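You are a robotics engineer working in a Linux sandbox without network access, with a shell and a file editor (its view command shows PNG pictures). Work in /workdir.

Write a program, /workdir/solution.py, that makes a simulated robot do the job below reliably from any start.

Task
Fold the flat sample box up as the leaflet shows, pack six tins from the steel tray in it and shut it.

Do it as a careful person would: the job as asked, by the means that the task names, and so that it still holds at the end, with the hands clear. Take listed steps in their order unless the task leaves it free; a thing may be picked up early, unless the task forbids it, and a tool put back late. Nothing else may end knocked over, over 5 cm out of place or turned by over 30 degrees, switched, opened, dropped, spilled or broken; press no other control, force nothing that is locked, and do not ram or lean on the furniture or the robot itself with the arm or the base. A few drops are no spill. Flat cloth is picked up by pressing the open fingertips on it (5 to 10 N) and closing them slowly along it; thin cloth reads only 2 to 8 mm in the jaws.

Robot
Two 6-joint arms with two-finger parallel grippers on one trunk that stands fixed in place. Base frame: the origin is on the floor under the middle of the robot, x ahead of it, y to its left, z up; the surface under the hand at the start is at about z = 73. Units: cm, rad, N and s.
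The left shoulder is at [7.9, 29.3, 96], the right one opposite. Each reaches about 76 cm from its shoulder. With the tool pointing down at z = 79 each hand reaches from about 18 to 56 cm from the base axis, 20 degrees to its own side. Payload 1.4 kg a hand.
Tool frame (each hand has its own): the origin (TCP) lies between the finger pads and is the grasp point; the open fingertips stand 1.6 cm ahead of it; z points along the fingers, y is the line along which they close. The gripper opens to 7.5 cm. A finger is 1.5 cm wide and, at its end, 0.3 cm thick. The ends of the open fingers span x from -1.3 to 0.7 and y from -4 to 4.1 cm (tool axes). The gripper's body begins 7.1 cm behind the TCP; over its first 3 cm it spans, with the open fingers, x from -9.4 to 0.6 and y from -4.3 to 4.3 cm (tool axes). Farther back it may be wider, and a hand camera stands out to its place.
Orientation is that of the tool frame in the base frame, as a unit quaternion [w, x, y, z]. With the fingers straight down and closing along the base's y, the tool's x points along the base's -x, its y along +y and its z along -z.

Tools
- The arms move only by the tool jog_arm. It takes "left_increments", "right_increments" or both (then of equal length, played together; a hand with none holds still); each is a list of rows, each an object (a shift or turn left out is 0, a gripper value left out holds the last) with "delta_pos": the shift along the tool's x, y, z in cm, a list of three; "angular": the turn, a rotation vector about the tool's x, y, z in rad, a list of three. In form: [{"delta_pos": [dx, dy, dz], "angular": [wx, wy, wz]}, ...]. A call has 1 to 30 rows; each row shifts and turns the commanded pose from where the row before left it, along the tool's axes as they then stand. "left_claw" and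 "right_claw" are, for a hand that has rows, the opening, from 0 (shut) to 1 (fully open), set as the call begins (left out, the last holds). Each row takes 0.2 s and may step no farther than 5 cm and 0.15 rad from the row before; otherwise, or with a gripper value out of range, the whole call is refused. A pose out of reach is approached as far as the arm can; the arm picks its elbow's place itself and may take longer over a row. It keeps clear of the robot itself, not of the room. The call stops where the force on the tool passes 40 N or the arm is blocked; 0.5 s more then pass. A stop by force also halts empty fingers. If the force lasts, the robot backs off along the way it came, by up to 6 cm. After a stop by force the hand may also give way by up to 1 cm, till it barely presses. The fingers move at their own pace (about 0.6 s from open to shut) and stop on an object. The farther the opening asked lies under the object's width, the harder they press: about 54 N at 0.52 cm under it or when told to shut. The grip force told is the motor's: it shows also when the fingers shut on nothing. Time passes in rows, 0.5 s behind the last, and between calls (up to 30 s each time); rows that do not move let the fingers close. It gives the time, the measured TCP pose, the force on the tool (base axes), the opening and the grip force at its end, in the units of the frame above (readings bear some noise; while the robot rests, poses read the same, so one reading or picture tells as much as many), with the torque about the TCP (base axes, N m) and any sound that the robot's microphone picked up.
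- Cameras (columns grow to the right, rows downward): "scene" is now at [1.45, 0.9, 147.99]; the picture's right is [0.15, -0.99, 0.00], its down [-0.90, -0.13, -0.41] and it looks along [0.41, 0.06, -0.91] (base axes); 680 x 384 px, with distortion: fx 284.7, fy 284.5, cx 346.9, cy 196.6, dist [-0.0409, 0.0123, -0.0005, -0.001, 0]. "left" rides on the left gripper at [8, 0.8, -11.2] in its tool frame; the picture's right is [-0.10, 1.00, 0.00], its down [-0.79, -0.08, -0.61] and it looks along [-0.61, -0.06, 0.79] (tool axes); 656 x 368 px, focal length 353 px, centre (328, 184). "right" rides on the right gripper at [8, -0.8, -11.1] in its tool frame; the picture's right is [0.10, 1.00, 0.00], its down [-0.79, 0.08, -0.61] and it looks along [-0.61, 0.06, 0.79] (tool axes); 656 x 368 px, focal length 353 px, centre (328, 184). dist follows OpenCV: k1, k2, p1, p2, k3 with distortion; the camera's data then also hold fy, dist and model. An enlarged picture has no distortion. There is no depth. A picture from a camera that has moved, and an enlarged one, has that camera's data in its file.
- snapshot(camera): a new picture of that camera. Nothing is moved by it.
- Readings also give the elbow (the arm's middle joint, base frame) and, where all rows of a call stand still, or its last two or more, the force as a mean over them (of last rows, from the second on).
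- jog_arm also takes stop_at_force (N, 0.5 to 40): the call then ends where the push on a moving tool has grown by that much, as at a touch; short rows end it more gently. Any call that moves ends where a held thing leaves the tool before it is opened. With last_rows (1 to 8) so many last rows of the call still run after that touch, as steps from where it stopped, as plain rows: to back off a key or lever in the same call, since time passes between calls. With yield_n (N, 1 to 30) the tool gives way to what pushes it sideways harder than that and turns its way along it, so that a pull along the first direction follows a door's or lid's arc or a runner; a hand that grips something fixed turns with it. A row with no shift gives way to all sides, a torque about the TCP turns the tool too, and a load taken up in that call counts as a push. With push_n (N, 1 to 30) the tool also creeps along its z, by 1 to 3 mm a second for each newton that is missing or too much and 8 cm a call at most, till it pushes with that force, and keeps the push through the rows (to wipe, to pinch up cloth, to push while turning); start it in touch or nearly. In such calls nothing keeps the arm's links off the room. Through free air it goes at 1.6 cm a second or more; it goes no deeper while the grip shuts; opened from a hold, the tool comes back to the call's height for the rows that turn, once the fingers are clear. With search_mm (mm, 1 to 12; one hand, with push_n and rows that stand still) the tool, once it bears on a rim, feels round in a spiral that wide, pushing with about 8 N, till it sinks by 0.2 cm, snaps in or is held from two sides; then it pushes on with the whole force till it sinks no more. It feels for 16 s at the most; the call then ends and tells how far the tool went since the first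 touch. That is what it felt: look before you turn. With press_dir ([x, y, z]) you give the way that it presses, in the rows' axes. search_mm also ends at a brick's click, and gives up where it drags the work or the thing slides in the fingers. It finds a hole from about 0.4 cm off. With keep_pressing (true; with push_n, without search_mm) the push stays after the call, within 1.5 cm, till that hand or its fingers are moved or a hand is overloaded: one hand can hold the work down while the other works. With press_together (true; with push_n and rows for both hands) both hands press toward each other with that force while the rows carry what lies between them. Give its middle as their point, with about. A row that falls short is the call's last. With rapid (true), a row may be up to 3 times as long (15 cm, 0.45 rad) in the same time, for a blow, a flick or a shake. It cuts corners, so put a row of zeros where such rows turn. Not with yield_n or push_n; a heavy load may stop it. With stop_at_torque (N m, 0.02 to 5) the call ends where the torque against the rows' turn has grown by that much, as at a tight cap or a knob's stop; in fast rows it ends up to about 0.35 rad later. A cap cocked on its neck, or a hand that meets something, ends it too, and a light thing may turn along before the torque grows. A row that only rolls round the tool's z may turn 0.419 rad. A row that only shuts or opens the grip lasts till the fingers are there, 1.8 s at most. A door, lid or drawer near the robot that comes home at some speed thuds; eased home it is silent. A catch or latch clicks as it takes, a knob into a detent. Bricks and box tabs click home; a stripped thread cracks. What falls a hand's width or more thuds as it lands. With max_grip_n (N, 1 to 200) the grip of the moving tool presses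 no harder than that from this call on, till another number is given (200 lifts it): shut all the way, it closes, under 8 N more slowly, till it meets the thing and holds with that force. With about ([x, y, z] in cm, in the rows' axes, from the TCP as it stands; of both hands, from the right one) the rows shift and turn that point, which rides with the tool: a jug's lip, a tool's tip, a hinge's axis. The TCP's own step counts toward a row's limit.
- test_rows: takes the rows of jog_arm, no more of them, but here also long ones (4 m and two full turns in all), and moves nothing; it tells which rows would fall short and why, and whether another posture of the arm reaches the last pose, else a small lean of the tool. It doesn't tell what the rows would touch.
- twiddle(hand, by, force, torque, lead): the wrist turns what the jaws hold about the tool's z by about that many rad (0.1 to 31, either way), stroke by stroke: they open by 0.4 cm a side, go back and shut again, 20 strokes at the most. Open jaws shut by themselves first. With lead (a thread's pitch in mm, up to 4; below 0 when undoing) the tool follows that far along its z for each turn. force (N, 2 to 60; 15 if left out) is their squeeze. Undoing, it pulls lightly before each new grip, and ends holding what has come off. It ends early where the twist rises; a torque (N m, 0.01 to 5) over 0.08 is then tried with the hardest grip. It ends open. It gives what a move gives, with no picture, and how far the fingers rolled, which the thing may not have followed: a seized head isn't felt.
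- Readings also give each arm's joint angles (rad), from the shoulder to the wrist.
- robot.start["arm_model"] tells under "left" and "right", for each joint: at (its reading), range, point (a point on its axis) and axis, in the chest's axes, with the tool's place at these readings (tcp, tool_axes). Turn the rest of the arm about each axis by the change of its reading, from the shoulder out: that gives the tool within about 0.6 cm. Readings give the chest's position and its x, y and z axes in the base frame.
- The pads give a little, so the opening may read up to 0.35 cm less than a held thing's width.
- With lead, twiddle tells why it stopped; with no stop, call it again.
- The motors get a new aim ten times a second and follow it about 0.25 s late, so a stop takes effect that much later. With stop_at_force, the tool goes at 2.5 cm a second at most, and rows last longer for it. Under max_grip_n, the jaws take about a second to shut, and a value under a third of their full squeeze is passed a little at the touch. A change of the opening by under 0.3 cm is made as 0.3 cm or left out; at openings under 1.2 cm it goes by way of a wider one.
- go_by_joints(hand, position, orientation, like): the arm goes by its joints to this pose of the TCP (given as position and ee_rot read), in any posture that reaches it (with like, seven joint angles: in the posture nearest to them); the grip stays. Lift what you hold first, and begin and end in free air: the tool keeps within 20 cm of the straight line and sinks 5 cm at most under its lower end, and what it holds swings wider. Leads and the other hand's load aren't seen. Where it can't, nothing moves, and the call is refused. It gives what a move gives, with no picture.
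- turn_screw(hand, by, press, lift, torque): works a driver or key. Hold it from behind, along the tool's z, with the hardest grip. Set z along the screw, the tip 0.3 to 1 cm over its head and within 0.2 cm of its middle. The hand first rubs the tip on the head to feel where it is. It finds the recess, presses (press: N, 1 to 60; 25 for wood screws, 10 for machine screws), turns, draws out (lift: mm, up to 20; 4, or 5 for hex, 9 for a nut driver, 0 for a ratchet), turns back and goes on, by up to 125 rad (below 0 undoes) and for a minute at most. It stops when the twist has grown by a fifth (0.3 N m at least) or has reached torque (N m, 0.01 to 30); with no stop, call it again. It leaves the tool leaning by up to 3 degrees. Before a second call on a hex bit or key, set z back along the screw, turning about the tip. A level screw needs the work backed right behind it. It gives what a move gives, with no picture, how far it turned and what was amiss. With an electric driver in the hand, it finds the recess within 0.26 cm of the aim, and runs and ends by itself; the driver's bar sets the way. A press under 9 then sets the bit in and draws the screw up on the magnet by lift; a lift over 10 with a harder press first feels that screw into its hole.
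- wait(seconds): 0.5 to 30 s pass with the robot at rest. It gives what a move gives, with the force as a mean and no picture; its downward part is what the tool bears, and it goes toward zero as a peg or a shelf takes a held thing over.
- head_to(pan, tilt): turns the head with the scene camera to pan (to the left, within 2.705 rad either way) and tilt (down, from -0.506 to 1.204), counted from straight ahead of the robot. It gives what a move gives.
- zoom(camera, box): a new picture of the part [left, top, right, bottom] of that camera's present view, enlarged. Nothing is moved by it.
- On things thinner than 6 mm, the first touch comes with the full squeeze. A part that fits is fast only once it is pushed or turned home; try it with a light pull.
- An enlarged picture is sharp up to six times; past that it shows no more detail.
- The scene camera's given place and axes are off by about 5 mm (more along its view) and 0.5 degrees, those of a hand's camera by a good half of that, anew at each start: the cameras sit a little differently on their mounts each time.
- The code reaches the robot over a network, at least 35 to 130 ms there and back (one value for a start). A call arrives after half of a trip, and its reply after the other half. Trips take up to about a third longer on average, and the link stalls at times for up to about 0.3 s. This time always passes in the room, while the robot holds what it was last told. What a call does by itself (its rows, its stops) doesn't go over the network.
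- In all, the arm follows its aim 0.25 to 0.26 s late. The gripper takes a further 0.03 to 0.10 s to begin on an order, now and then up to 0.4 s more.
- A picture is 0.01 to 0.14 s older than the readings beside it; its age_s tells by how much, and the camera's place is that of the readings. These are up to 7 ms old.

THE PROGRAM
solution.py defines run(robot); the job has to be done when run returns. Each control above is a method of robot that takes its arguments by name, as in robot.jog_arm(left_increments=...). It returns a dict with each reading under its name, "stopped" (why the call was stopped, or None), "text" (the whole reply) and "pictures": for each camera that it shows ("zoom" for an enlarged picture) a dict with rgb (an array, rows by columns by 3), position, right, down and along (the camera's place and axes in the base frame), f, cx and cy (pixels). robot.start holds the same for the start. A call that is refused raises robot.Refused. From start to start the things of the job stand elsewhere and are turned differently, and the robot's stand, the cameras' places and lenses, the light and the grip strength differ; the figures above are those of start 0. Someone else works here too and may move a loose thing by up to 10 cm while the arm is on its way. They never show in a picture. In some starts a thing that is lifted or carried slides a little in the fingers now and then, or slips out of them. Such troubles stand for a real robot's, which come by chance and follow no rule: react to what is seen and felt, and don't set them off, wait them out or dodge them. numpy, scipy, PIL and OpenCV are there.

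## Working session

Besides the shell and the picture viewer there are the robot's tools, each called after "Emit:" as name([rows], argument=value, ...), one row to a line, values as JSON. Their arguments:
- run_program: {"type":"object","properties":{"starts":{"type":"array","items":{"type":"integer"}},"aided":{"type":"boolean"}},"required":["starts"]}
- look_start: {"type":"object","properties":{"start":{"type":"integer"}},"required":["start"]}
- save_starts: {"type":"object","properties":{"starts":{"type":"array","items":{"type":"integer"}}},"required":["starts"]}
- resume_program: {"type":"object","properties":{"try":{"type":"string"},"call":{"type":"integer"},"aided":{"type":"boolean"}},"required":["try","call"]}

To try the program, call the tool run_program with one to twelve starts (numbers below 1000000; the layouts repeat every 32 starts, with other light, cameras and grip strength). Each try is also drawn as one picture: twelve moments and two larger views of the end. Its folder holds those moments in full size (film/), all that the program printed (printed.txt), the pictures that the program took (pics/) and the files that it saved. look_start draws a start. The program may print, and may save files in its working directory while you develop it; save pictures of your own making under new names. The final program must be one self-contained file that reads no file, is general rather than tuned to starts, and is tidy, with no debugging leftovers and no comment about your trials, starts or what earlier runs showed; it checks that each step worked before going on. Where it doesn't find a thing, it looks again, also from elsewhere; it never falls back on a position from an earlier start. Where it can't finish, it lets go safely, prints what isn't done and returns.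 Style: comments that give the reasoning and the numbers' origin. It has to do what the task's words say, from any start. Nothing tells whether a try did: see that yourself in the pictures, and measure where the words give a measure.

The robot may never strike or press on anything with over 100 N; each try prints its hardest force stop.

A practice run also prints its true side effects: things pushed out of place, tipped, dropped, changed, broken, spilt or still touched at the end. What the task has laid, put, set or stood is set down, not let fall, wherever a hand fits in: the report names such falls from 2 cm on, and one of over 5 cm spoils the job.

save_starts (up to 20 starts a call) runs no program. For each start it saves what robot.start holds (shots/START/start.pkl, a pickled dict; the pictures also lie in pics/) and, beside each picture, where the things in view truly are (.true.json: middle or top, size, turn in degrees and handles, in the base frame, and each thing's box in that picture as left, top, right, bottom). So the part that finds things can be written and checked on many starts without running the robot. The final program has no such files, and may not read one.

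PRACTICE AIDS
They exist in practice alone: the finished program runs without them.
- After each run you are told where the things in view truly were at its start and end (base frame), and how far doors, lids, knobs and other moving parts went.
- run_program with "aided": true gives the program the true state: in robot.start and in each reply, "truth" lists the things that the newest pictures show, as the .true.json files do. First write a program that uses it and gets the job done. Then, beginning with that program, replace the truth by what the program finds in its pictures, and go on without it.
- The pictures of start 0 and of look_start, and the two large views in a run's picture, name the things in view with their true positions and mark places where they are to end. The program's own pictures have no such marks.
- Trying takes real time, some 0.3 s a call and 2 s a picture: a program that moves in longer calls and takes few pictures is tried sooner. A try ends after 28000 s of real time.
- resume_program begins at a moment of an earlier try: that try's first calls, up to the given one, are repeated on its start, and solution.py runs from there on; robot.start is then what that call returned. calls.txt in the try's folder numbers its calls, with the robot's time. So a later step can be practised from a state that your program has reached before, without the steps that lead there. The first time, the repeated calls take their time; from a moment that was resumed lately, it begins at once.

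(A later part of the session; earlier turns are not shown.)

```bash
cd /workdir && cat dev/src/f_rig.py dev/src/g_eyes.py
```

```text
# ---------------------------------------------------------------- moving and looking
class Trouble(Exception):
    """A step did not go as it should."""


def shifted(pose, by):
    return frame(pose[:3, :3], pose[:3, 3] + by)


def between(a, b, share):
    turn = rot(share * rotvec(a[:3, :3].T @ b[:3, :3]))
    return frame(a[:3, :3] @ turn, a[:3, 3] + share * (b[:3, 3] - a[:3, 3]))


def gap_between(a, b):
    """Distance and angle between two poses."""
    return np.linalg.norm(b[:3, 3] - a[:3, 3]), np.linalg.norm(rotvec(a[:3, :3].T @ b[:3, :3]))


def read_pose(reply, hand):
    return frame(Rotation.from_quat(np.roll(reply[hand + "_ee_rot"], -1)).as_matrix(), reply[hand + "_position"])


STIFFNESS = np.array([300.0, 380.0, 290.0, 13.0, 11.0, 12.0])  # N m per rad
GIVE = 0.01  # cm per N that pads and gears give, unseen by the readings
TIN_GRIP = np.array([-0.25, 0, 0.9])  # where a tin's axis crosses the pads
OTHER = {"left": "right", "right": "left"}
# Where the hands wait: high, and out of the head camera's way.
PARKED = {"left": frame(axes(-Z, [-1, -0.3, 0]), [30, 38, 99]), "right": frame(axes(-Z, -X), [32, -46, 99])}


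class Rig:
    """The robot's calls in terms of true poses, and the world model kept up with them."""

    def __init__(self, robot):
        self.robot, self.world = robot, World()
        self.last = robot.start
        self.world.note_readings(self.last)
        self.aim = {hand: read_pose(self.last, hand) for hand in HANDS}  # as commanded
        self.room = Room()
        self.held = {}  # the true poses of hands that hold the box
        self.carrying = {}  # for a hand that has a tin: where it took it
        self.clicks = 0

    def call(self, name, **arguments):
        try:
            reply = getattr(self.robot, name)(**arguments)
        except self.robot.Refused as refusal:
            raise Trouble(f"{name} was refused: {refusal}") from refusal
        self.clicks += sum(line.count("click") for line in reply["text"].split("heard:")[1:])
        if "left_position" in reply:
            self.last = reply
            self.world.note_readings(reply)
        return reply

    def command(self, hand, pose, push=None, at=None):
        """What to command for the tool to be at this pose while it pushes with a force at a point."""
        if push is None:
            return self.world.reading_for(hand, pose)
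        reading = self.world.reading_for(hand, shifted(pose, GIVE * push))
        q = arm_angles(hand, reading)[0]
        unloaded, points, joint_axes = arm_chain(hand, q)
        at = apply(pose, TIP * Z) if at is None else at
        torque = np.sum(joint_axes * np.cross(at - points, push), 1) / 100
        return arm_chain(hand, q + torque / STIFFNESS)[0] @ inverse(unloaded) @ reading

    def play(self, paths, speed, **options):
        """Run through commanded poses, both hands in step, at about speed cm/s."""
        paths = {hand: [self.aim[hand], *path] for hand, path in paths.items()}
        legs = max(map(len, paths.values())) - 1
        rows = {hand: [path[0]] for hand, path in paths.items()}
        for leg in range(legs):
            ends = {hand: (path[min(leg, len(path) - 1)], path[min(leg + 1, len(path) - 1)]) for hand, path in paths.items()}
            shift, turn = np.max([gap_between(*pair) for pair in ends.values()], 0)
            count = int(max(1, np.ceil(max(shift, 8 * turn) / (0.2 * speed)), np.ceil(max(shift / 4.5, turn / 0.14))))
            for hand, pair in ends.items():
                rows[hand] += [between(*pair, (k + 1) / count) for k in range(count)]
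        total = max(map(len, rows.values())) - 1
        for first in range(0, total, 30):
            steps = {hand + "_increments": [{"delta_pos": d[:3, 3].tolist(), "angular": rotvec(d[:3, :3]).tolist()}
                                            for d in (inverse(a) @ b for a, b in zip(poses[first:first + 30], poses[first + 1:]))]
                     for hand, poses in rows.items()}
            reply = self.call("jog_arm", **steps, **options)
            cut_short = reply["stopped"] or "out of reach" in reply["text"]
            for hand in rows:
                self.aim[hand] = read_pose(reply, hand) if cut_short else rows[hand][min(first + 30, total)]
            if cut_short:
                raise Trouble(reply["stopped"] or "a pose was out of reach")
        return reply

    def move(self, hand, poses, speed=10, opening=None, grip=None, push=None):
        options = {} if opening is None else {hand + "_claw": float(np.clip(opening / OPEN, 0, 1))}
        if grip is not None:
            options["max_grip_n"] = grip
        return self.play({hand: [self.command(hand, pose, push) for pose in np.reshape(poses, (-1, 4, 4))]}, speed, **options)

    def set_jaws(self, hand, opening, grip=None, rows=3):
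        options = {hand + "_claw": float(np.clip(opening / OPEN, 0, 1)), **({} if grip is None else {"max_grip_n": grip})}
        return self.play({hand: [self.aim[hand]] * rows}, 10, **options)

    def force(self, hand):
        return np.array(self.last[hand + "_wrist_force"])

    def bear_down(self, hand, pose, at, force, split=None):
        """Press on something level, by feel. Gives the pose at which the tool just bears.

        With split (a level direction and a distance), both open fingertips are
        to bear: the hand is rocked till the load lies that far from between them.
        """
        _, points, joint_axes = arm_chain(hand, arm_angles(hand, pose)[0])
        levers = np.cross(joint_axes, at - points)
        stiffness = np.linalg.inv(levers.T @ (levers / STIFFNESS[:, None]) / 100 + GIVE * np.eye(3))[2, 2]
        # The tips must stick before the joints are commanded to take a load, or they would stray.
        for sink in 3 / stiffness + np.arange(8) * max(0.2, 5 / stiffness):
            self.move(hand, shifted(pose, -sink * Z), speed=3)
            if self.force(hand)[2] > 6:
                break
        else:
            raise Trouble("nothing to press on")
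        sink, rock, step = sink - (self.force(hand)[2] - 1) / stiffness, 0.0, 0.0
        axis, most = np.cross(split[0], Z) if split else X, 1.0
        for _ in range(6):
            seated = shifted(turn_about(at, rock * axis) @ pose, -sink * Z)
            self.play({hand: [self.command(hand, seated, -force * Z, at)]}, 4)
            felt = self.force(hand)[2] - 1
            off = 100 * (self.last[hand + "_moment"] @ axis) / max(felt, 8) - split[1] if split else 0.0
            # Once both tips bear, a degree moves the load from one to the other, so the steps halve.
            most /= 2 if off * step < 0 else 1
            # Beyond the table's edge the second tip never bears; 2.4 degrees put it well below the card.
            step = 0.0 if -2 < off < 0.8 else np.clip(rock + rad(most) * np.sign(off), -0.07, 0.042) - rock
            if abs(felt - force) < 4 and abs(step) < 0.003:
                break
            sink += np.clip((force - felt) / stiffness, -0.4, 0.4) - 0.25 * OPEN * min(step, 0)
            rock += step
        return seated

    def steer(self, targets, speed=7, push=None, **options):
        """A step to true poses under a load that changes slowly, as that of a yielding crease does.

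        Each joint is commanded as far beyond its goal as it last trailed its command.
        """
        paths = {}
        for hand, pose in targets.items():
            trail = arm_angles(hand, self.aim[hand])[0] - arm_angles(hand, read_pose(self.last, hand))[0]
            reading = self.command(hand, pose, (push or {}).get(hand))
            q = arm_angles(hand, reading)[0]
            paths[hand] = [arm_chain(hand, q + trail)[0] @ inverse(arm_chain(hand, q)[0]) @ reading]
        return self.play(paths, speed, **options)

    def here(self, hand):
        """The true pose at which the tool is meant to rest."""
        return self.world.pose_for(hand, self.aim[hand])

    def balls(self, hand):
        return arm_balls(hand, self.world.tool(hand), self.world.true_joints(hand), self.world.opening[hand])

    def route(self, hand, goal, opening):
        """The shortest clear way through free air: straight in the joints, by way of a place near each end."""
        start = self.here(hand)
        stage = Stage(max(opening, self.world.opening[hand]), self.world.frames(), other=self.balls(OTHER[hand]))
        # An end that is a little tight must not rule out every way.
        need = min(0.3, self.room.spare(hand, np.array([[start], [goal]]), [stage]).min() - 0.15)

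        def line(a, b):
            return np.array([arm_chain(hand, a + t * (b - a))[0] for t in np.linspace(0, 1, 2 + int(np.abs(b - a).max() / 0.07))[1:]])

        def clear(a, b):
            return self.room.spare(hand, line(a, b)[:, None], [stage]).min() >= need

        def around(pose):
            """Joint angles for the pose, and for places higher up, drawn back and aside that can be reached from it."""
            inward = unit((arm_base(hand) - pose[:3, 3]) * [1, 1, 0])
            shifts = [height * (Z + share * inward) for height in (0, 6, 12, 20) for share in (0, 0.6)]
            shifts += [height * Z + way for height in (0, 5) for way in (-5 * pose[:3, 2], -10 * pose[:3, 2], 7 * X, -7 * X, 7 * Y, -7 * Y)]
            q, room = self.room.reach(hand, frames_of(pose[:3, :3], pose[:3, 3] + np.array(shifts[1:])))
            return [q[0]] + [via for via in q[1:][room[1:] > 0.06] if clear(q[0], via)]

        def ways():
            yield arm_angles(hand, np.array([start, goal]))[0]
            firsts, lasts = around(start), around(goal)
            for middle in ([], [arm_angles(hand, PARKED[hand])[0]]):
                found = [np.array([firsts[0], a, *middle, b, lasts[0]]) for a in firsts for b in lasts]
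                yield from sorted(found, key=lambda q: np.linalg.norm(np.diff(q, axis=0), axis=1).sum())[::1 + len(found) // 150]

        for q in ways():
            legs = [(a, b) for a, b in zip(q, q[1:]) if np.any(a != b)]
            if all(clear(a, b) for a, b in sorted(legs, key=lambda leg: -np.abs(leg[0] - leg[1]).max())):
                return [pose for a, b in legs for pose in line(a, b)][:-1] + [goal]
        return None

    def travel(self, hand, goal, opening=None):
        opening = self.world.opening[hand] if opening is None else opening
        poses = self.route(hand, goal, opening)
        if poses is None:
            raise Trouble(f"no clear way for the {hand} hand")
        self.move(hand, [*poses[:-1][1::2], poses[-1]], speed=22, opening=opening)
        # In free air the tool follows within 0.5 cm; more means that a stop has changed the robot's command.
        shift, turn = gap_between(self.aim[hand], read_pose(self.last, hand))
        if shift > 0.7 or turn > 0.03:
            self.aim[hand] = read_pose(self.last, hand)
            self.move(hand, goal)

    def unhold(self, hand):
        if hand in self.held:
            pose = self.held.pop(hand)
            self.move(hand, [pose, shifted(pose, 3 * Z)], speed=8)

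    def draw_back(self, hand, pose):
        """Withdraw by 5 cm: along the fingers and up, or as nearly so as the arm can."""
        inward = unit((arm_base(hand) - pose[:3, 3]) * [1, 1, 0])
        ends = [shifted(pose, 5 * unit(way)) for way in (0.4 * Z - pose[:3, 2], -pose[:3, 2], Z, Z + 0.6 * inward, Z - 0.6 * inward, Z + 1.5 * inward)]
        self.move(hand, max(ends, key=lambda end: min(self.room.reach(hand, end)[1], 0.05)), speed=7)

    def park(self, hand):
        """Take a hand out of the way. Where the model knows no clear way from it, it first draws back."""
        self.unhold(hand)
        for _ in range(4):
            here = self.here(hand)
            if gap_between(here, PARKED[hand])[0] < 3:
                return
            with suppress(Trouble):
                if self.route(hand, PARKED[hand], self.world.opening[hand]):
                    return self.travel(hand, PARKED[hand])
                self.draw_back(hand, here)
        raise Trouble(f"no clear way to park the {hand} hand")


HEAD_POSES = [(-0.2, 1.1), (0.25, 1.0), (-0.55, 0.95)]  # pan and tilt; the first shows box and tray alike
TIN_COUNT = 6
# The lid's wings come down to 8.7 cm from the middle and its flap to v = 5.9. These spots
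# keep about a centimetre from them and between the tins, and more between the rows for a finger.
SPOTS = np.array([[u, v, CARD + TIN_HEIGHT / 2] for v in (-3.3, 2.6) for u in (5.55, 0, -5.55)])
CLEARLY = 6  # the lead in score by which one reading of a picture must beat another


class Eyes(Rig):
    """Looks that tell where things are and what a step has done to the card."""

    def __init__(self, robot):
        super().__init__(robot)
        self.shapes = [{}]  # what the creases may have become since the last look, the likeliest first
        self.calibrated = set()
        self.random = np.random.default_rng(0)
        self.head = None
        self.first_sight = None  # the head's first view, and the box's pose in it
        self.world.put_box(frame(rot(Z * rad(BEST_PLACE[2])), [*BEST_PLACE[:2], TABLE_Z]), 20)  # that is: anywhere

    def snap(self, camera):
        return self.masked(camera, self.call("snapshot", camera=camera)["pictures"][camera])

    def zoom(self, wide, points):
        """An enlarged part of the head's view that shows these points."""
        pixels = wide.project(points, self.world.camera(wide))
        low, high = np.clip([pixels.min(0) - 12, pixels.max(0) + 12], 0, wide.size)
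        return self.masked("scene", self.call("zoom", camera="scene", box=[*map(int, low), *map(int, high)])["pictures"]["zoom"])

    def masked(self, camera, picture):
        """A view in which the tins in the box and in the hand hide the card."""
        view = self.world.view(camera, picture)
        view.bare = view.hidden.copy()
        tins = [apply(self.world.box(), middle) for middle in self.room.packed]
        for middle in tins + [apply(self.world.tool(hand), TIN_GRIP) for hand in self.carrying]:
            view.hide(Drum(middle).corners(), self.world.camera(view), grow=4)
        return view

    def expect(self, shape, *others):
        """The creases are about to be bent. They may end in this shape, short of it, beyond it or in one of the others."""
        now = self.world.angles()
        count = 1 + int(max(abs(angle - now[name]) for name, angle in shape.items()) / 15)
        self.shapes = [{name: now[name] + share * (angle - now[name]) for name, angle in shape.items()}
                       for share in (*np.linspace(1, 0, count + 1), 1 + 1 / count)] + list(others)

    def weigh(self, view, worlds):
        """The world that explains a view best, and whether it does so clearly. In a tie the first wins."""
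        fits = [world.fit(view) for world in worlds]
        fits[0].score += CLEARLY / 2
        best = max(fits, key=lambda fit: fit.score)
        return best, not any(fit.differs(best) and fit.score > best.score - CLEARLY for fit in fits)

    def check(self, hand):
        """Just before a touch: place the box anew by this hand's camera, so that the arm's errors cancel."""
        view, box = self.snap(hand), self.world.box()
        for shift in (0.6, 2.0):
            fit = self.world.supposing({}, box, shift, wander=1.5).fit(view)
            if fit.good:
                self.world = fit.world
                moved, turned = gap_between(box, self.world.box())
                if moved > 2.5 or turned > rad(7):
                    raise Trouble("the box has moved")
                return view
        # Some views show few edges; then it must do that the green is where it should be.
        card, wrong = self.world.silhouette(view)
        if wrong > 0.15 * card + 5:
            raise Trouble("the box is not as it was")
        return view

    def look(self, hand):
        """See what a step has done: by this hand's camera if that leaves no doubt, else by the head's."""
        fit, clear = self.weigh(self.snap(hand), [self.world.supposing(shape, self.world.box(), 1.0) for shape in self.shapes])
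        if fit.good and clear:
            self.world, self.shapes = fit.world, [{}]
        else:
            self.survey()

    def survey(self):
        """With both hands out of the way, find the box and all else anew by the head's camera."""
        for hand in HANDS:
            self.park(hand)
        found = False
        for pan, tilt in HEAD_POSES:
            if self.head != (pan, tilt):
                self.call("head_to", pan=pan, tilt=tilt)
                self.head = pan, tilt
                self.world.doubt("scene_mount", [0.1] * 6)
            wide = self.snap("scene")
            close = self.place_box(wide)
            if close:
                found = True
                self.room.standing = find_standing(wide, self.world.camera(wide), self.world.frames()) or self.room.standing
                # The edge is sought before the box comes near it, but with all that is known of the camera by now.
                first, box = self.first_sight = self.first_sight or (wide, self.world.box())
                self.room.put_edge(find_table_edge(first, self.world.camera(first), box))
                if self.count_tins(wide, close) >= TIN_COUNT:
                    return
        if not found:
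            raise Trouble("the box is not to be seen")

    def place_box(self, wide):
        """Find the box by its outline, then its pose and shape by its edges in an enlarged view. Gives that view, or None."""
        before = self.world
        placed = [find_box(wide, before.camera(wide), {**before.angles(), **shape}, before.box(), np.arange(-64, 65, 4))
                  for shape in self.shapes]
        worlds = [before.supposing(shape, pose, 0.8) for shape, (pose, _) in zip(self.shapes, placed)]
        self.world = worlds[int(np.argmax([score for _, score in placed]))]
        close = self.zoom(wide, np.vstack([place_cuts(world.frames(), slice(None))[0] for world in worlds[:1] + [self.world]]))
        fit = self.weigh(close, worlds)[0]
        for name in CREASES:  # a crease whose panels aren't where they should be may stand at any angle
            if fit.doubts(name):
                others = [fit.world.supposing({name: angle}, fit.world.box()).fit(close) for angle in range(-10, 141, 15)]
                best = max(others, key=lambda other: other.score)
                fit = best if best.score > fit.score + CLEARLY else fit
        self.world = fit.world if fit.good else before
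        if not fit.good:
            return None
        self.shapes = [{}]
        return close

    def count_tins(self, wide, close):
        """Note which tins are packed, which are loose, and where the tray stands. Gives their number."""
        box, room, tins = self.world.box(), self.room, []
        if self.world.angles()["back"] > 20:  # the raised lid hides them, and they are all in by then
            return TIN_COUNT

        def outside(at):
            return NET["floor"].outside(apply(inverse(box), at))

        def search(view, height, points, margin, pitch, least):
            corner = np.min(points, 0)[:2] - margin
            found = find_tins(view, self.world.camera(view), TABLE_Z + height + TIN_HEIGHT, corner, np.max(points, 0)[:2] + margin - corner, pitch)
            return [at for at, score in found if score > least]

        rough = search(wide, TRAY_FLOOR, [[room.edge, -60], [75, 50]], 0, 0.2, 0.5)
        rough = [at for at in rough if outside(at) > 0 and all(slab.outside(at) > 0 for slab in room.standing)]
        while rough:
            near = np.linalg.norm(np.subtract(rough, rough[0]), axis=1) < 20
            group, rough = np.array(rough)[near], list(np.array(rough)[~near])
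            view = self.zoom(wide, np.vstack([group + 8 * way for way in (X, -X, Y, -Y)]))
            tins += [at for at in search(view, TRAY_FLOOR, group, 11, 0.12, 0.55)
                     if outside(at) > 0 and all(np.linalg.norm(at - other) > 3 for other in tins)]
        tray, count = find_tray(tins, room.tray)
        if count > max(1, len(tins) - 2):
            room.put_tray(tray)
        on_tray = [bool(room.tray_parts) and room.tray_parts[0].outside(at) < 0 for at in tins]
        tins = [at if on else at - TRAY_FLOOR * Z for at, on in zip(tins, on_tray)]
        inside = [apply(inverse(box), at) for at in search(close, CARD, apply(box, SPOTS), 6, 0.12, 0.55) if outside(at) < -1.5]
        # A tin that was felt in the jaws till it stood in the box is there, even if shadow hides it.
        unseen = [old for old in room.packed if all(np.linalg.norm(old - at) > 3 for at in inside)]
        tidy = [np.all(np.abs(SPOTS - at) < [1.15, 1.3, 1], 1).any() for at in inside]
        room.packed = [at for at, good in zip(inside, tidy) if good] + unseen[:max(TIN_COUNT - len(inside) - len(tins), 0)]
        room.loose = tins + [apply(box, at) for at, good in zip(inside, tidy) if not good]
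        return len(room.packed) + len(room.loose)

    def calibrate(self, hand):
        """Learn an arm's and its camera's errors from three views of the box, as unlike as the arm allows."""
        turns, seen = leanings((0, 18, 36), 8, 12), []
        targets = apply(self.world.box(), [[0, 0, 0], [-6, 6, 0], [-6, -6, 0]])
        poses = frames_of(turns, targets[:, None] - turns @ apply(LENS[hand], 29 * Z)).reshape(-1, 4, 4)
        q, room = arm_angles(hand, poses)
        keep = (room > 0.25) & (poses[:, 2, 3] > TABLE_Z + 11)  # till then the tips may be 2.5 cm off
        poses, q = poses[keep], q[keep] * [1, 1, 1, 1, 1, 0.6]
        clear = self.room.spare(hand, poses[:, None], [Stage(OPEN, self.world.frames(), other=self.balls(OTHER[hand]))]) > 1.5
        poses, q, before = poses[clear], q[clear], self.world
        for _ in range(min(3, len(poses))):
            merit = cdist(q, seen).min(1) if seen else -np.abs(q[:, 5]) / 2
            k = np.argmax(merit - 0.8 * slant(poses[:, :3, :3]) + self.random.uniform(0, 0.15, len(q)))
            self.travel(hand, poses[k], OPEN)
            view, world = self.snap(hand), self.world
            # The errors may be beyond one fit's reach, so it begins from several guesses.
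            guesses = self.random.multivariate_normal(world.x, world.cov, 8)
            fit = max((world.fit(view, guess) for guess in (world.x, *guesses)), key=lambda fit: fit.score)
            if not fit.good or len(fit.found) < 0.75 * len(fit.expected):
                self.world = before
                raise Trouble(f"the {hand} hand's camera does not see the box as the head's did")
            self.world = fit.world
            seen.append(q[k])
        self.room.offsets[hand] = rad(self.world.x[SLOT[hand + "_offset"]])
        self.calibrated.add(hand)

    def approach(self, hand, place, opening):
        """Take a hand to a pose given in the box frame, with the other out of the way unless it holds, and look from there."""
        if OTHER[hand] not in self.held:
            self.park(OTHER[hand])
        self.unhold(hand)
        if hand not in self.calibrated:
            self.calibrate(hand)
        self.travel(hand, self.world.box() @ place, opening)
        self.check(hand)
```

```bash
cd /workdir && sed -n 250,357p dev/src/h_skills.py; cat dev/fake.py; cat dev/mk.sh; cat dev/lab2.py
```

```text
    def sweep(self, box, push):
        return np.array([arm_balls(push.hand, pose, arm_angles(push.hand, pose)[0], stage.opening)
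                         for pose, stage in zip(box @ push.poses, push.stages)])

    def with_holder(self, box, pushes, points, touched=(), moves=()):
        """The best of these pushes for which the other hand can hold the card: (push, the holder's pose)."""
        best = None
        for push in sorted(filter(None, pushes), key=lambda push: -push.merit)[:3]:
            sweep = self.sweep(box, push)
            still = len(sweep) - len(moves)
            stages = [Stage(0, push.stages[0].frames, other=sweep[:still]), *push.stages[still - 1:0:-2]]
            stages += [Stage(0, push.stages[k].frames, other=sweep[k - 1:k + 1]) for k in range(still, len(sweep))]
            found = self.plan_hold(box, OTHER[push.hand], points, stages, touched, moves)
            if found and (best is None or found[0] + push.merit > best[0]):
                best = found[0] + push.merit, (push, found[1])

    def gripping(self, box, name, way, points, shapes, opening, touched=()):
        """A hand comes from a direction (of the flat net), takes a panel by its faces and leads it through shapes.

        Points gives the grip's place for each of the hand's two ways round. The
        first shape is the present one, the last but one is passed on the way
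        back, and in the last the jaws let go. Gives the best plan for each hand.
        """
        options = [(flip, skew) for flip in (1, -1) for skew in (0, 12, -12, 24, -24)]
        grips = np.array([frame(axes(-way, flip * np.cross(Z, way)) @ rot(Y * rad(skew)), [*points[flip], CARD / 2])
                          for flip, skew in options])
        frames = [self.folded(box, **shape) for shape in shapes[:1] + shapes + shapes[-1:]]
        poses = np.stack([at[name] @ grips for at in frames], 1)
        poses[:, :2, :3, :3] = poses[:, 2:3, :3, :3]
        for k in (0, -1):
            poses[:, k, :3, 3] += 4.2 * frames[k][name][:3, :3] @ way
        stages = [Stage(width, at, (name, NET[name].parent, *touched))
                  for width, at in zip([opening] * 2 + [CARD] * (len(shapes) - 2) + [2.0] * 2, frames)]
        cost = np.array([abs(skew) / 30 + opening / 7 for _, skew in options])
        return [self.best_push(box, hand, poses, stages, [Z] * len(stages), cost) for hand in HANDS]

    def turn(self, plan):
        hand = plan.hand
        self.approach(hand, plan.poses[0], plan.stages[0].opening)
        poses = self.world.box() @ plan.poses
        self.move(hand, poses[:2], speed=7)
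        self.move(hand, [between(poses[1], poses[2], share) for share in (0.25, 0.5, 0.75, 1, 1)], opening=0, grip=30)
        self.move(hand, poses[3:-3], speed=8)
        self.move(hand, poses[-3:-1], speed=10)
        self.set_jaws(hand, plan.stages[-1].opening, rows=2)
        self.move(hand, poses[-1], speed=10)

    def plan_ear(self, box, name, top):
        """One hand takes an ear from above and turns it about its crease, while the other holds the card.

        A folded side is soft: a mere push on an ear leans it in by 14 degrees, and the
        ear's corner then jams on the card below. The grip keeps the side as it stands.
        To spare the wrist's roll, the open jaws may come down turned ahead of the ear.
        """
        angles, side = self.world.angles(), NET[name].parent
        signs, after = np.sign(NET[name].outline[0]), rest_after(top) - 8
        # With the fingers' slanted edges toward the crease, the grip lies farther out on the ear.
        points = {flip: signs * (13.5, EAR_V + 3.6 + 0.9 * flip * signs.prod()) for flip in (1, -1)}
        plans = []
        for lead in (0, 18, 36):
            shapes = [{}] + [{side: min(angles[side], 84), name: angle} for angle in np.linspace(angles[name] + lead, top, 7)]
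            shapes += [{side: 86, name: (top + after) / 2}, {side: 86, name: after}]
            plans += self.gripping(box, name, signs[0] * X, points, shapes, 2.6 + lead / 18)
        return self.with_holder(box, plans, points_on("inner", "front", "lid", "back", "floor"))

    def plan_flatten(self, box, name):
        """Shut fingers push a back ear round till it lies on its side, which the locked front wall now holds.

        The rising back wall meets an ear's lower edge, and below 85 degrees it
        does so within the friction's cone. No grip turns an ear far enough for that.
        """
        signs, rest = np.sign(NET[name].outline[0]), self.world.angles()[name]
        shapes = [{}] + [{name: angle} for angle in (*np.linspace(rest + 15, 176, 5), 135, 95, 75)]
        shares = np.interp([rest] + [shape[name] for shape in shapes[1:]], (rest, 176), (0, 1))
        options = [(first, last, lean, flip, skew) for first, last in ((90, 180), (105, 165), (120, 150), (90, 135), (135, 180))
                   for lean in (20, 8) for flip in (1, -1) for skew in (0, 15, -15, 30, -30)]
        turns = np.array([[jaw_turn(box[:3, :3] @ rot(Z * rad(first + share * (last - first)) * signs.prod()) @ (-signs[0] * X), lean, flip, skew)
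                           for share in shares] for first, last, lean, flip, skew in options])
        poses, stages, normals, cost = self.following(box, name, signs * (13, 10.9), shapes, turns, [0] * len(shapes), touched=(NET[name].parent,))
        cost += np.array([abs(skew) / 70 + (90 - last + first) / 150 for first, last, _, _, skew in options])
        pushes = [self.best_push(box, hand, poses, stages, normals[:-3], cost) for hand in HANDS]
        return self.with_holder(box, pushes, WALL_TOP, DOUBLE_WALL)

    def plan_bend(self, box, top):
        """One hand takes the inner wall and bends it over, while the table bears the foot of the leaning front wall."""
        front, rest = self.angle("front"), self.angle("rim", "inner")
        low, after = min(front, 32), rest_after(top - YIELD)
        course = list(zip(np.linspace(front, low, 6), np.linspace(rest, top, 6))) + [(low + 4, (top + after) / 2), (front - 4, after)]
        plans = self.gripping(box, "inner", Y, dict.fromkeys((1, -1), (0, 16.8)), [{}] + [front_shape(*step) for step in course], 3.0)
        return max(filter(None, plans), key=lambda plan: plan.merit, default=None)

    def plan_scoop(self, box):
        """Shut fingers go under the inner wall's lifted edge and push the front wall upright by it.

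        The front crease has the longest lever, so it yields while the others only spring by 30 degrees.
        """
        front, rest = self.angle("front"), self.angle("rim", "inner")
        rising = [(angle, rest + 27) for angle in np.linspace(front + 8, 88, 5)]
        shapes = [{}] + [front_shape(*step) for step in rising + [(66, rest + 12), (40, rest - 4)]]
        options = [(first, last, flip, skew) for first in (-35, -45) for last in (-25, -35, -45) for flip in (1, -1) for skew in (0, 12, -12, 22, -22)]
        turns = np.array([[jaw_turn(box[:3, 1], first + share * (last - first), flip, skew) for share in (0, 0, 0.25, 0.5, 0.75, 1, 1, 1)]
                          for first, last, flip, skew in options])
        poses, stages, normals, cost = self.following(box, "inner", (0, 16.7), shapes, turns, [0] * len(shapes), touched=("rim", "front"))
        cost += np.array([abs(skew) / 70 for *_, skew in options])
        return self.with_holder(box, [self.best_push(box, hand, poses, stages, normals[:-2], cost) for hand in HANDS], points_on("floor"))

    def plan_roll(self, box):
import sys,os,pickle,glob,time,json
os.makedirs('/tmp/fk%s'%sys.argv[1],exist_ok=True);os.chdir('/tmp/fk%s'%sys.argv[1])
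os.environ['OMP_NUM_THREADS']=os.environ['OPENBLAS_NUM_THREADS']='1'
exec(''.join(open(f).read() for f in sorted(glob.glob('/workdir/dev/src/*.py')))+open('/workdir/dev/lab2.py').read())
exec(open('/workdir/dev/why.py').read())
EDGE={**dict.fromkeys((0,11,16,21,24),20),**dict.fromkeys((1,2,5,8,9,10,15,17,22,30),25),**dict.fromkeys((6,12,13,14,18,19,23,25,26,28),30),**dict.fromkeys((3,4,7,20,27,29,31),35)}
def layout(n):
    T=[t for f in glob.glob('/workdir/shots/%d/pics/*.true.json'%n) for d in [json.load(open(f))] for t in (d if isinstance(d,list) else d['things'])]
    b=[t for t in T if t['name']=='flat sample box'][0];tins=[np.array(c) for c in {tuple(t['centre']) for t in T if t['name']=='tin'}]
    tray,c=find_tray(tins);assert c==len(tins)>=3,(n,c,len(tins))
    return frame(rot(Z*rad(b['yaw']+180)),[*b['centre'][:2],73]),tray
class Fake:
    class Refused(Exception): pass
    def __init__(s,n):
        s.start=pickle.load(open('/workdir/shots/%d/start.pkl'%n,'rb'));s.r={k:v for k,v in s.start.items() if k!='pictures'};s.r['text']='';s.T={h:read_pose(s.r,h) for h in HANDS}
    def jog_arm(s,**k):
        r=s.r=dict(s.r,text='')
        for h in HANDS:
            for row in k.get(h+'_increments',[]):
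                s.T[h]=s.T[h]@frame(rot(row['angular']),row['delta_pos']);r['t']+=0.2
                if arm_angles(h,s.T[h])[1]<-0.03: r['text']='out of reach';log('REACH',h,ff(arm_angles(h,s.T[h])[0],2))
            r[h+'_position']=s.T[h][:3,3].tolist();r[h+'_ee_rot']=np.roll(Rotation.from_matrix(s.T[h][:3,:3]).as_quat(),1).tolist()
            r[h+'_joint angles']=np.insert(arm_angles(h,s.T[h])[0],2,0).tolist();r[h+'_wrist_force']=[0,0,0]
            if h+'_claw' in k: r[h+'_grip_width']=round(max(7.5*k[h+'_claw'],4.5 if h in JOB.carrying or k.get('max_grip_n')==45 else 0),2)
        return r
def make(n):
    global JOB
    B,tray=layout(n);s=JOB=Job(Fake(n));s.world.put_box(B,0.1);s.room.put_edge(EDGE[n]);s.room.put_tray(tray);s.room.loose=list(apply(tray,TRAY_SLOTS))
    x=B[0,3]+21;s.room.standing=[Slab([(x,B[1,3]-20),(x+20,B[1,3]-20),(x+20,B[1,3]+20),(x,B[1,3]+20)],73,100)]
    def look(h=None):
        sh_=dict(s.shapes[0])
        if 'rim' in sh_ and len(sh_)==2: r=10.5 if s.angle('rim','inner')<5 else 16.5;sh_={'rim':.78*r,'inner':.22*r}
        if sh_.get('flap',0)>46 and len(sh_)==1: sh_={'flap':48}
        s.world=s.world.supposing(sh_);s.shapes=[{}]
    def survey():
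        for h in HANDS: s.park(h)
        look();s.first_sight=True
    def bear(h,pose,at,force,split=None):
        s.play({h:[s.command(h,pose,-force*Z,at)]},4);s.last[h+'_wrist_force']=[0,0,13];return pose
    s.look=look;s.survey=survey;s.check=lambda h:None;s.snap=lambda h:None;s.bear_down=bear;s.note_packed=lambda v:0;s.tins_near=lambda v,m,r:[m];s.clicks=2
    s.calibrated=set(HANDS);f=s.force;s.force=lambda h:np.array([0,0,13. if h in s.held else 0])
    return s
if __name__=='__main__':
  for n in map(int,sys.argv[2:]):
    LOG=open('log%d.txt'%n,'w');NC[0]=0;s=make(n);t=time.time();res='OK';B=s.world.box()
    sys.stdout=LOG
    try:
        for st in s.steps(): s.pursue(*st)
        for h in HANDS: s.park(h)
    except Unfinished as e: res='FAIL '+str(e);pickle.dump(state(s)|dict.fromkeys(('look','survey','check','snap','bear_down','note_packed','tins_near','force')),open('fail%d.pkl'%n,'wb'))
    sys.stdout=sys.__stdout__;LOG.flush();L=open('log%d.txt'%n).read().split('\n')
    print(n,'e',EDGE[n],ff([*B[:2,3],deg(yaw_of(B))],0),res,NC[0],'calls %ds'%(time.time()-t),[l.split()[2][0]+l.split()[3][0]+l.split()[-1] for l in L if 'PLAN drag' in l or 'PLAN slide' in l],sorted({l for l in L if l.startswith('While')}),flush=True)
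#!/bin/bash
# dev build: dev/mk.sh [extra files]; final: dev/mk.sh final
cd /workdir
if [ "$1" = final ]; then cat dev/src/*.py > solution.py; else cat dev/src/*.py dev/lab2.py $(for e in "$@"; do echo dev/$e.py; done) > solution.py; fi
python3 -c "import ast;ast.parse(open('solution.py').read())"; python3 -m pyflakes solution.py 2>/dev/null | head

import pickle,time,base64,zlib,traceback
np.set_printoptions(precision=2,suppress=True,linewidth=250)
SHORT={'right side':'near','left side':'far','right front ear':'near front ear','right back ear':'near back ear','left front ear':'far front ear','left back ear':'far back ear','front wall':'front','wall top':'rim','inner wall':'inner','back wall':'back','lid':'lid','lid flap':'flap','right lid wing':'near wing','left lid wing':'far wing'}
LOG=open('log.txt','w');NC=[0];SNAP={};LOOKS=[];TRUTH={};T0=time.time();STEP=[0]
def log(*a): print(NC[0],*a,file=LOG,flush=True)
def ff(v,n=1): return ','.join('%.*f'%(n,x) for x in np.ravel(v))
def sh(k): return k.replace(' front ear','F').replace(' back ear','B').replace(' wing','W')
def wrap(cls,name):
    def deco(f):
        old=getattr(cls,name);setattr(cls,name,lambda s,*a,**k:f(old,s,*a,**k))
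    return deco
def state(s): return {k:v for k,v in s.__dict__.items() if k not in('robot','last','first_sight') and not callable(v)}
@wrap(Rig,'call')
def _(old,s,name,**kw):
    try: r=old(s,name,**kw)
    finally: NC[0]+=1
    if r.get('truth') and r.get('pictures'):
        tr=r['truth'];TRUTH['a']={SHORT.get(t['name'][16:],t['name']):t['now'] for t in tr if 'now' in t}
        for t in tr:
            if t['name']=='flat sample box': TRUTH['b']=[*t['centre'][:2],(t['yaw']+360)%360-180]
    ex=[l for l in r['text'].split('\n') if l and not l.startswith(('left_','right_','chest','head','t:')) and 'allow a turn' not in l and 'so far' not in l]
    if ex and (name=='jog_arm' or 'heard' in r['text']): log('TEXT',ex)
    return r
@wrap(Rig,'play')
def _(old,s,paths,speed,**kw):
    try: return old(s,paths,speed,**kw)
    finally:
        for h in paths:
            r=s.last;B=s.world.box();T=inverse(B)@s.world.tool(h);R=B[:3,:3]
            log(h[0],'tip',ff(apply(T,TIP*Z)),'z',ff(T[:3,2],2),'e',ff((read_pose(r,h)[:3,3]-s.aim[h][:3,3])@R),'F',ff(np.array(r[h+'_wrist_force'])@R,0),'M',ff(np.array(r[h+'_moment'])@R,2),'w',r[h+'_grip_width'],round(r[h+'_gripper_force']))
FITS=[]
@wrap(World,'fit')
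def _(old,s,*a,**k):
    f=old(s,*a,**k);FITS.append(f);return f
@wrap(Eyes,'masked')
def _(old,s,camera,picture):
    LOOKS.append((NC[0],camera,{k:v for k,v in picture.items() if k!='rgb'},pickle.dumps(state(s)),dict(TRUTH)));return old(s,camera,picture)
def tell(s,tag):
    w=s.world;a=w.angles();t=TRUTH.get('a',{});f=[f for f in FITS if f.world is w] or FITS[-1:]
    rv=[g.score for g in FITS if f and g.differs(f[-1])]
    log(tag,*['%s%d/%d w%d/%d s%d%s'%('' if f.good else 'BAD ',len(f.found),len(f.expected),f.wrong,f.card,f.score,' r%d'%max(rv) if rv else '') for f in f[-1:]],'box',ff(w.x[SLOT['box']][[0,1,5]]),ff(TRUTH.get('b',[])),
        ' '.join('%s=%.0f%s'%(sh(k),a[k],'/%.0f'%t[k] if k in t else '') for k in a if abs(a[k])>1.5 or abs(t.get(k,0))>1.5));FITS.clear()
def told(name,tag):
    @wrap(Eyes,name)
    def _(old,s,*a,**k):
        if FITS and name=='place_box': tell(s,'UNSURE')
        try: return old(s,*a,**k)
        finally:
            if FITS: tell(s,tag+' '+(a[0][0] if isinstance(a[0],str) else ''))
told('check','check');told('look','LOOK');told('place_box','SURVEY');told('calibrate','CAL')
@wrap(Eyes,'count_tins')
def _(old,s,*a):
    n=old(s,*a);r=s.room
    log('TINS',n,'edge %.1f'%r.edge,'tray',None if r.tray is None else ff([*r.tray[:2,3],deg(yaw_of(r.tray))%180],0),'stand',[ff([*k.outline.min(0),*k.outline.max(0)],0) for k in r.standing],'loose',len(r.loose),'packed',[ff(p[:2]) for p in r.packed]);return n
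def say(p):
    if isinstance(p,Pinch): return '%s %s along %s flip %d skew %d back %.1f top %.0f'%(p.name,p.hand,p.along,p.flip,p.skew,p.back,p.states[-1][2])
    if isinstance(p,Push): return '%s m%.1f z %s'%(p.hand,p.merit,ff(p.poses[1][:3,2]))
    if isinstance(p,np.ndarray): return 'at '+ff(p[:3,3],0)+' z '+ff(p[:3,2]) if p.ndim==2 else ff(p)
    if isinstance(p,list): return ' '.join('%s:%s>%s'%(q[1][0],ff(q[0][:2],0),ff(q[4][:2],0)) for q in p)
    return ' | '.join(map(say,p)) if isinstance(p,tuple) else str(p)
@wrap(Hands,'arrange')
def _(old,s,planner):
    p=old(s,planner);log('PLAN',say(p));return p
for nm in('drag','slide'):
    @wrap(Hands,nm)
    def _(old,s,h,p,goal,nm=nm):
        log('PLAN',nm,h,say(p),'to',ff([*goal[:2,3],deg(yaw_of(goal))]));return old(s,h,p,goal)
@wrap(Job,'pursue')
def _(old,s,what,attempt,*a):
    def att():
        SNAP[NC[0]]=pickle.dumps((state(s),what,s.first_sight and s.room.edge));log('STEP',what,'t=%d real=%d'%(s.last['t'],time.time()-T0))
        if len(SNAP)%5==0: dump()
        try: attempt()
        except Trouble as e: log('TROUBLE',e,[f.name for f in traceback.extract_tb(e.__traceback__) if f.name not in('_','<lambda>','att')]);raise
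    if STOP and what.startswith(STOP): raise Unfinished('stop')
    return old(s,what,att,*a)
STOP=None
def dump(): pickle.dump(SNAP,open('snap.pkl','wb'));pickle.dump(LOOKS,open('looks.pkl','wb'))
for c in (World,Room,Slab,Drum): c.__module__='solmod'
import sys,types
sys.modules['solmod']=types.ModuleType('solmod');sys.modules['solmod'].__dict__.update(World=World,Room=Room,Slab=Slab,Drum=Drum)
_run=run
def run(robot):
    if 'RESUME' in globals():
        d,what,edge=pickle.loads(zlib.decompress(base64.b64decode(RESUME[1])));NC[0]=RESUME[0]
        @wrap(Job,'__init__')
        def _(old,s,robot): old(s,robot);s.__dict__.update(d);s.first_sight=True
        @wrap(Job,'steps')
        def _(old,s):
            st=old(s);s.first_sight=None;return st[[x[0] for x in st].index(what):]
        globals()['find_table_edge']=lambda *a:edge
    try: _run(robot)
    finally: log('END real=%d'%(time.time()-T0));dump()
```

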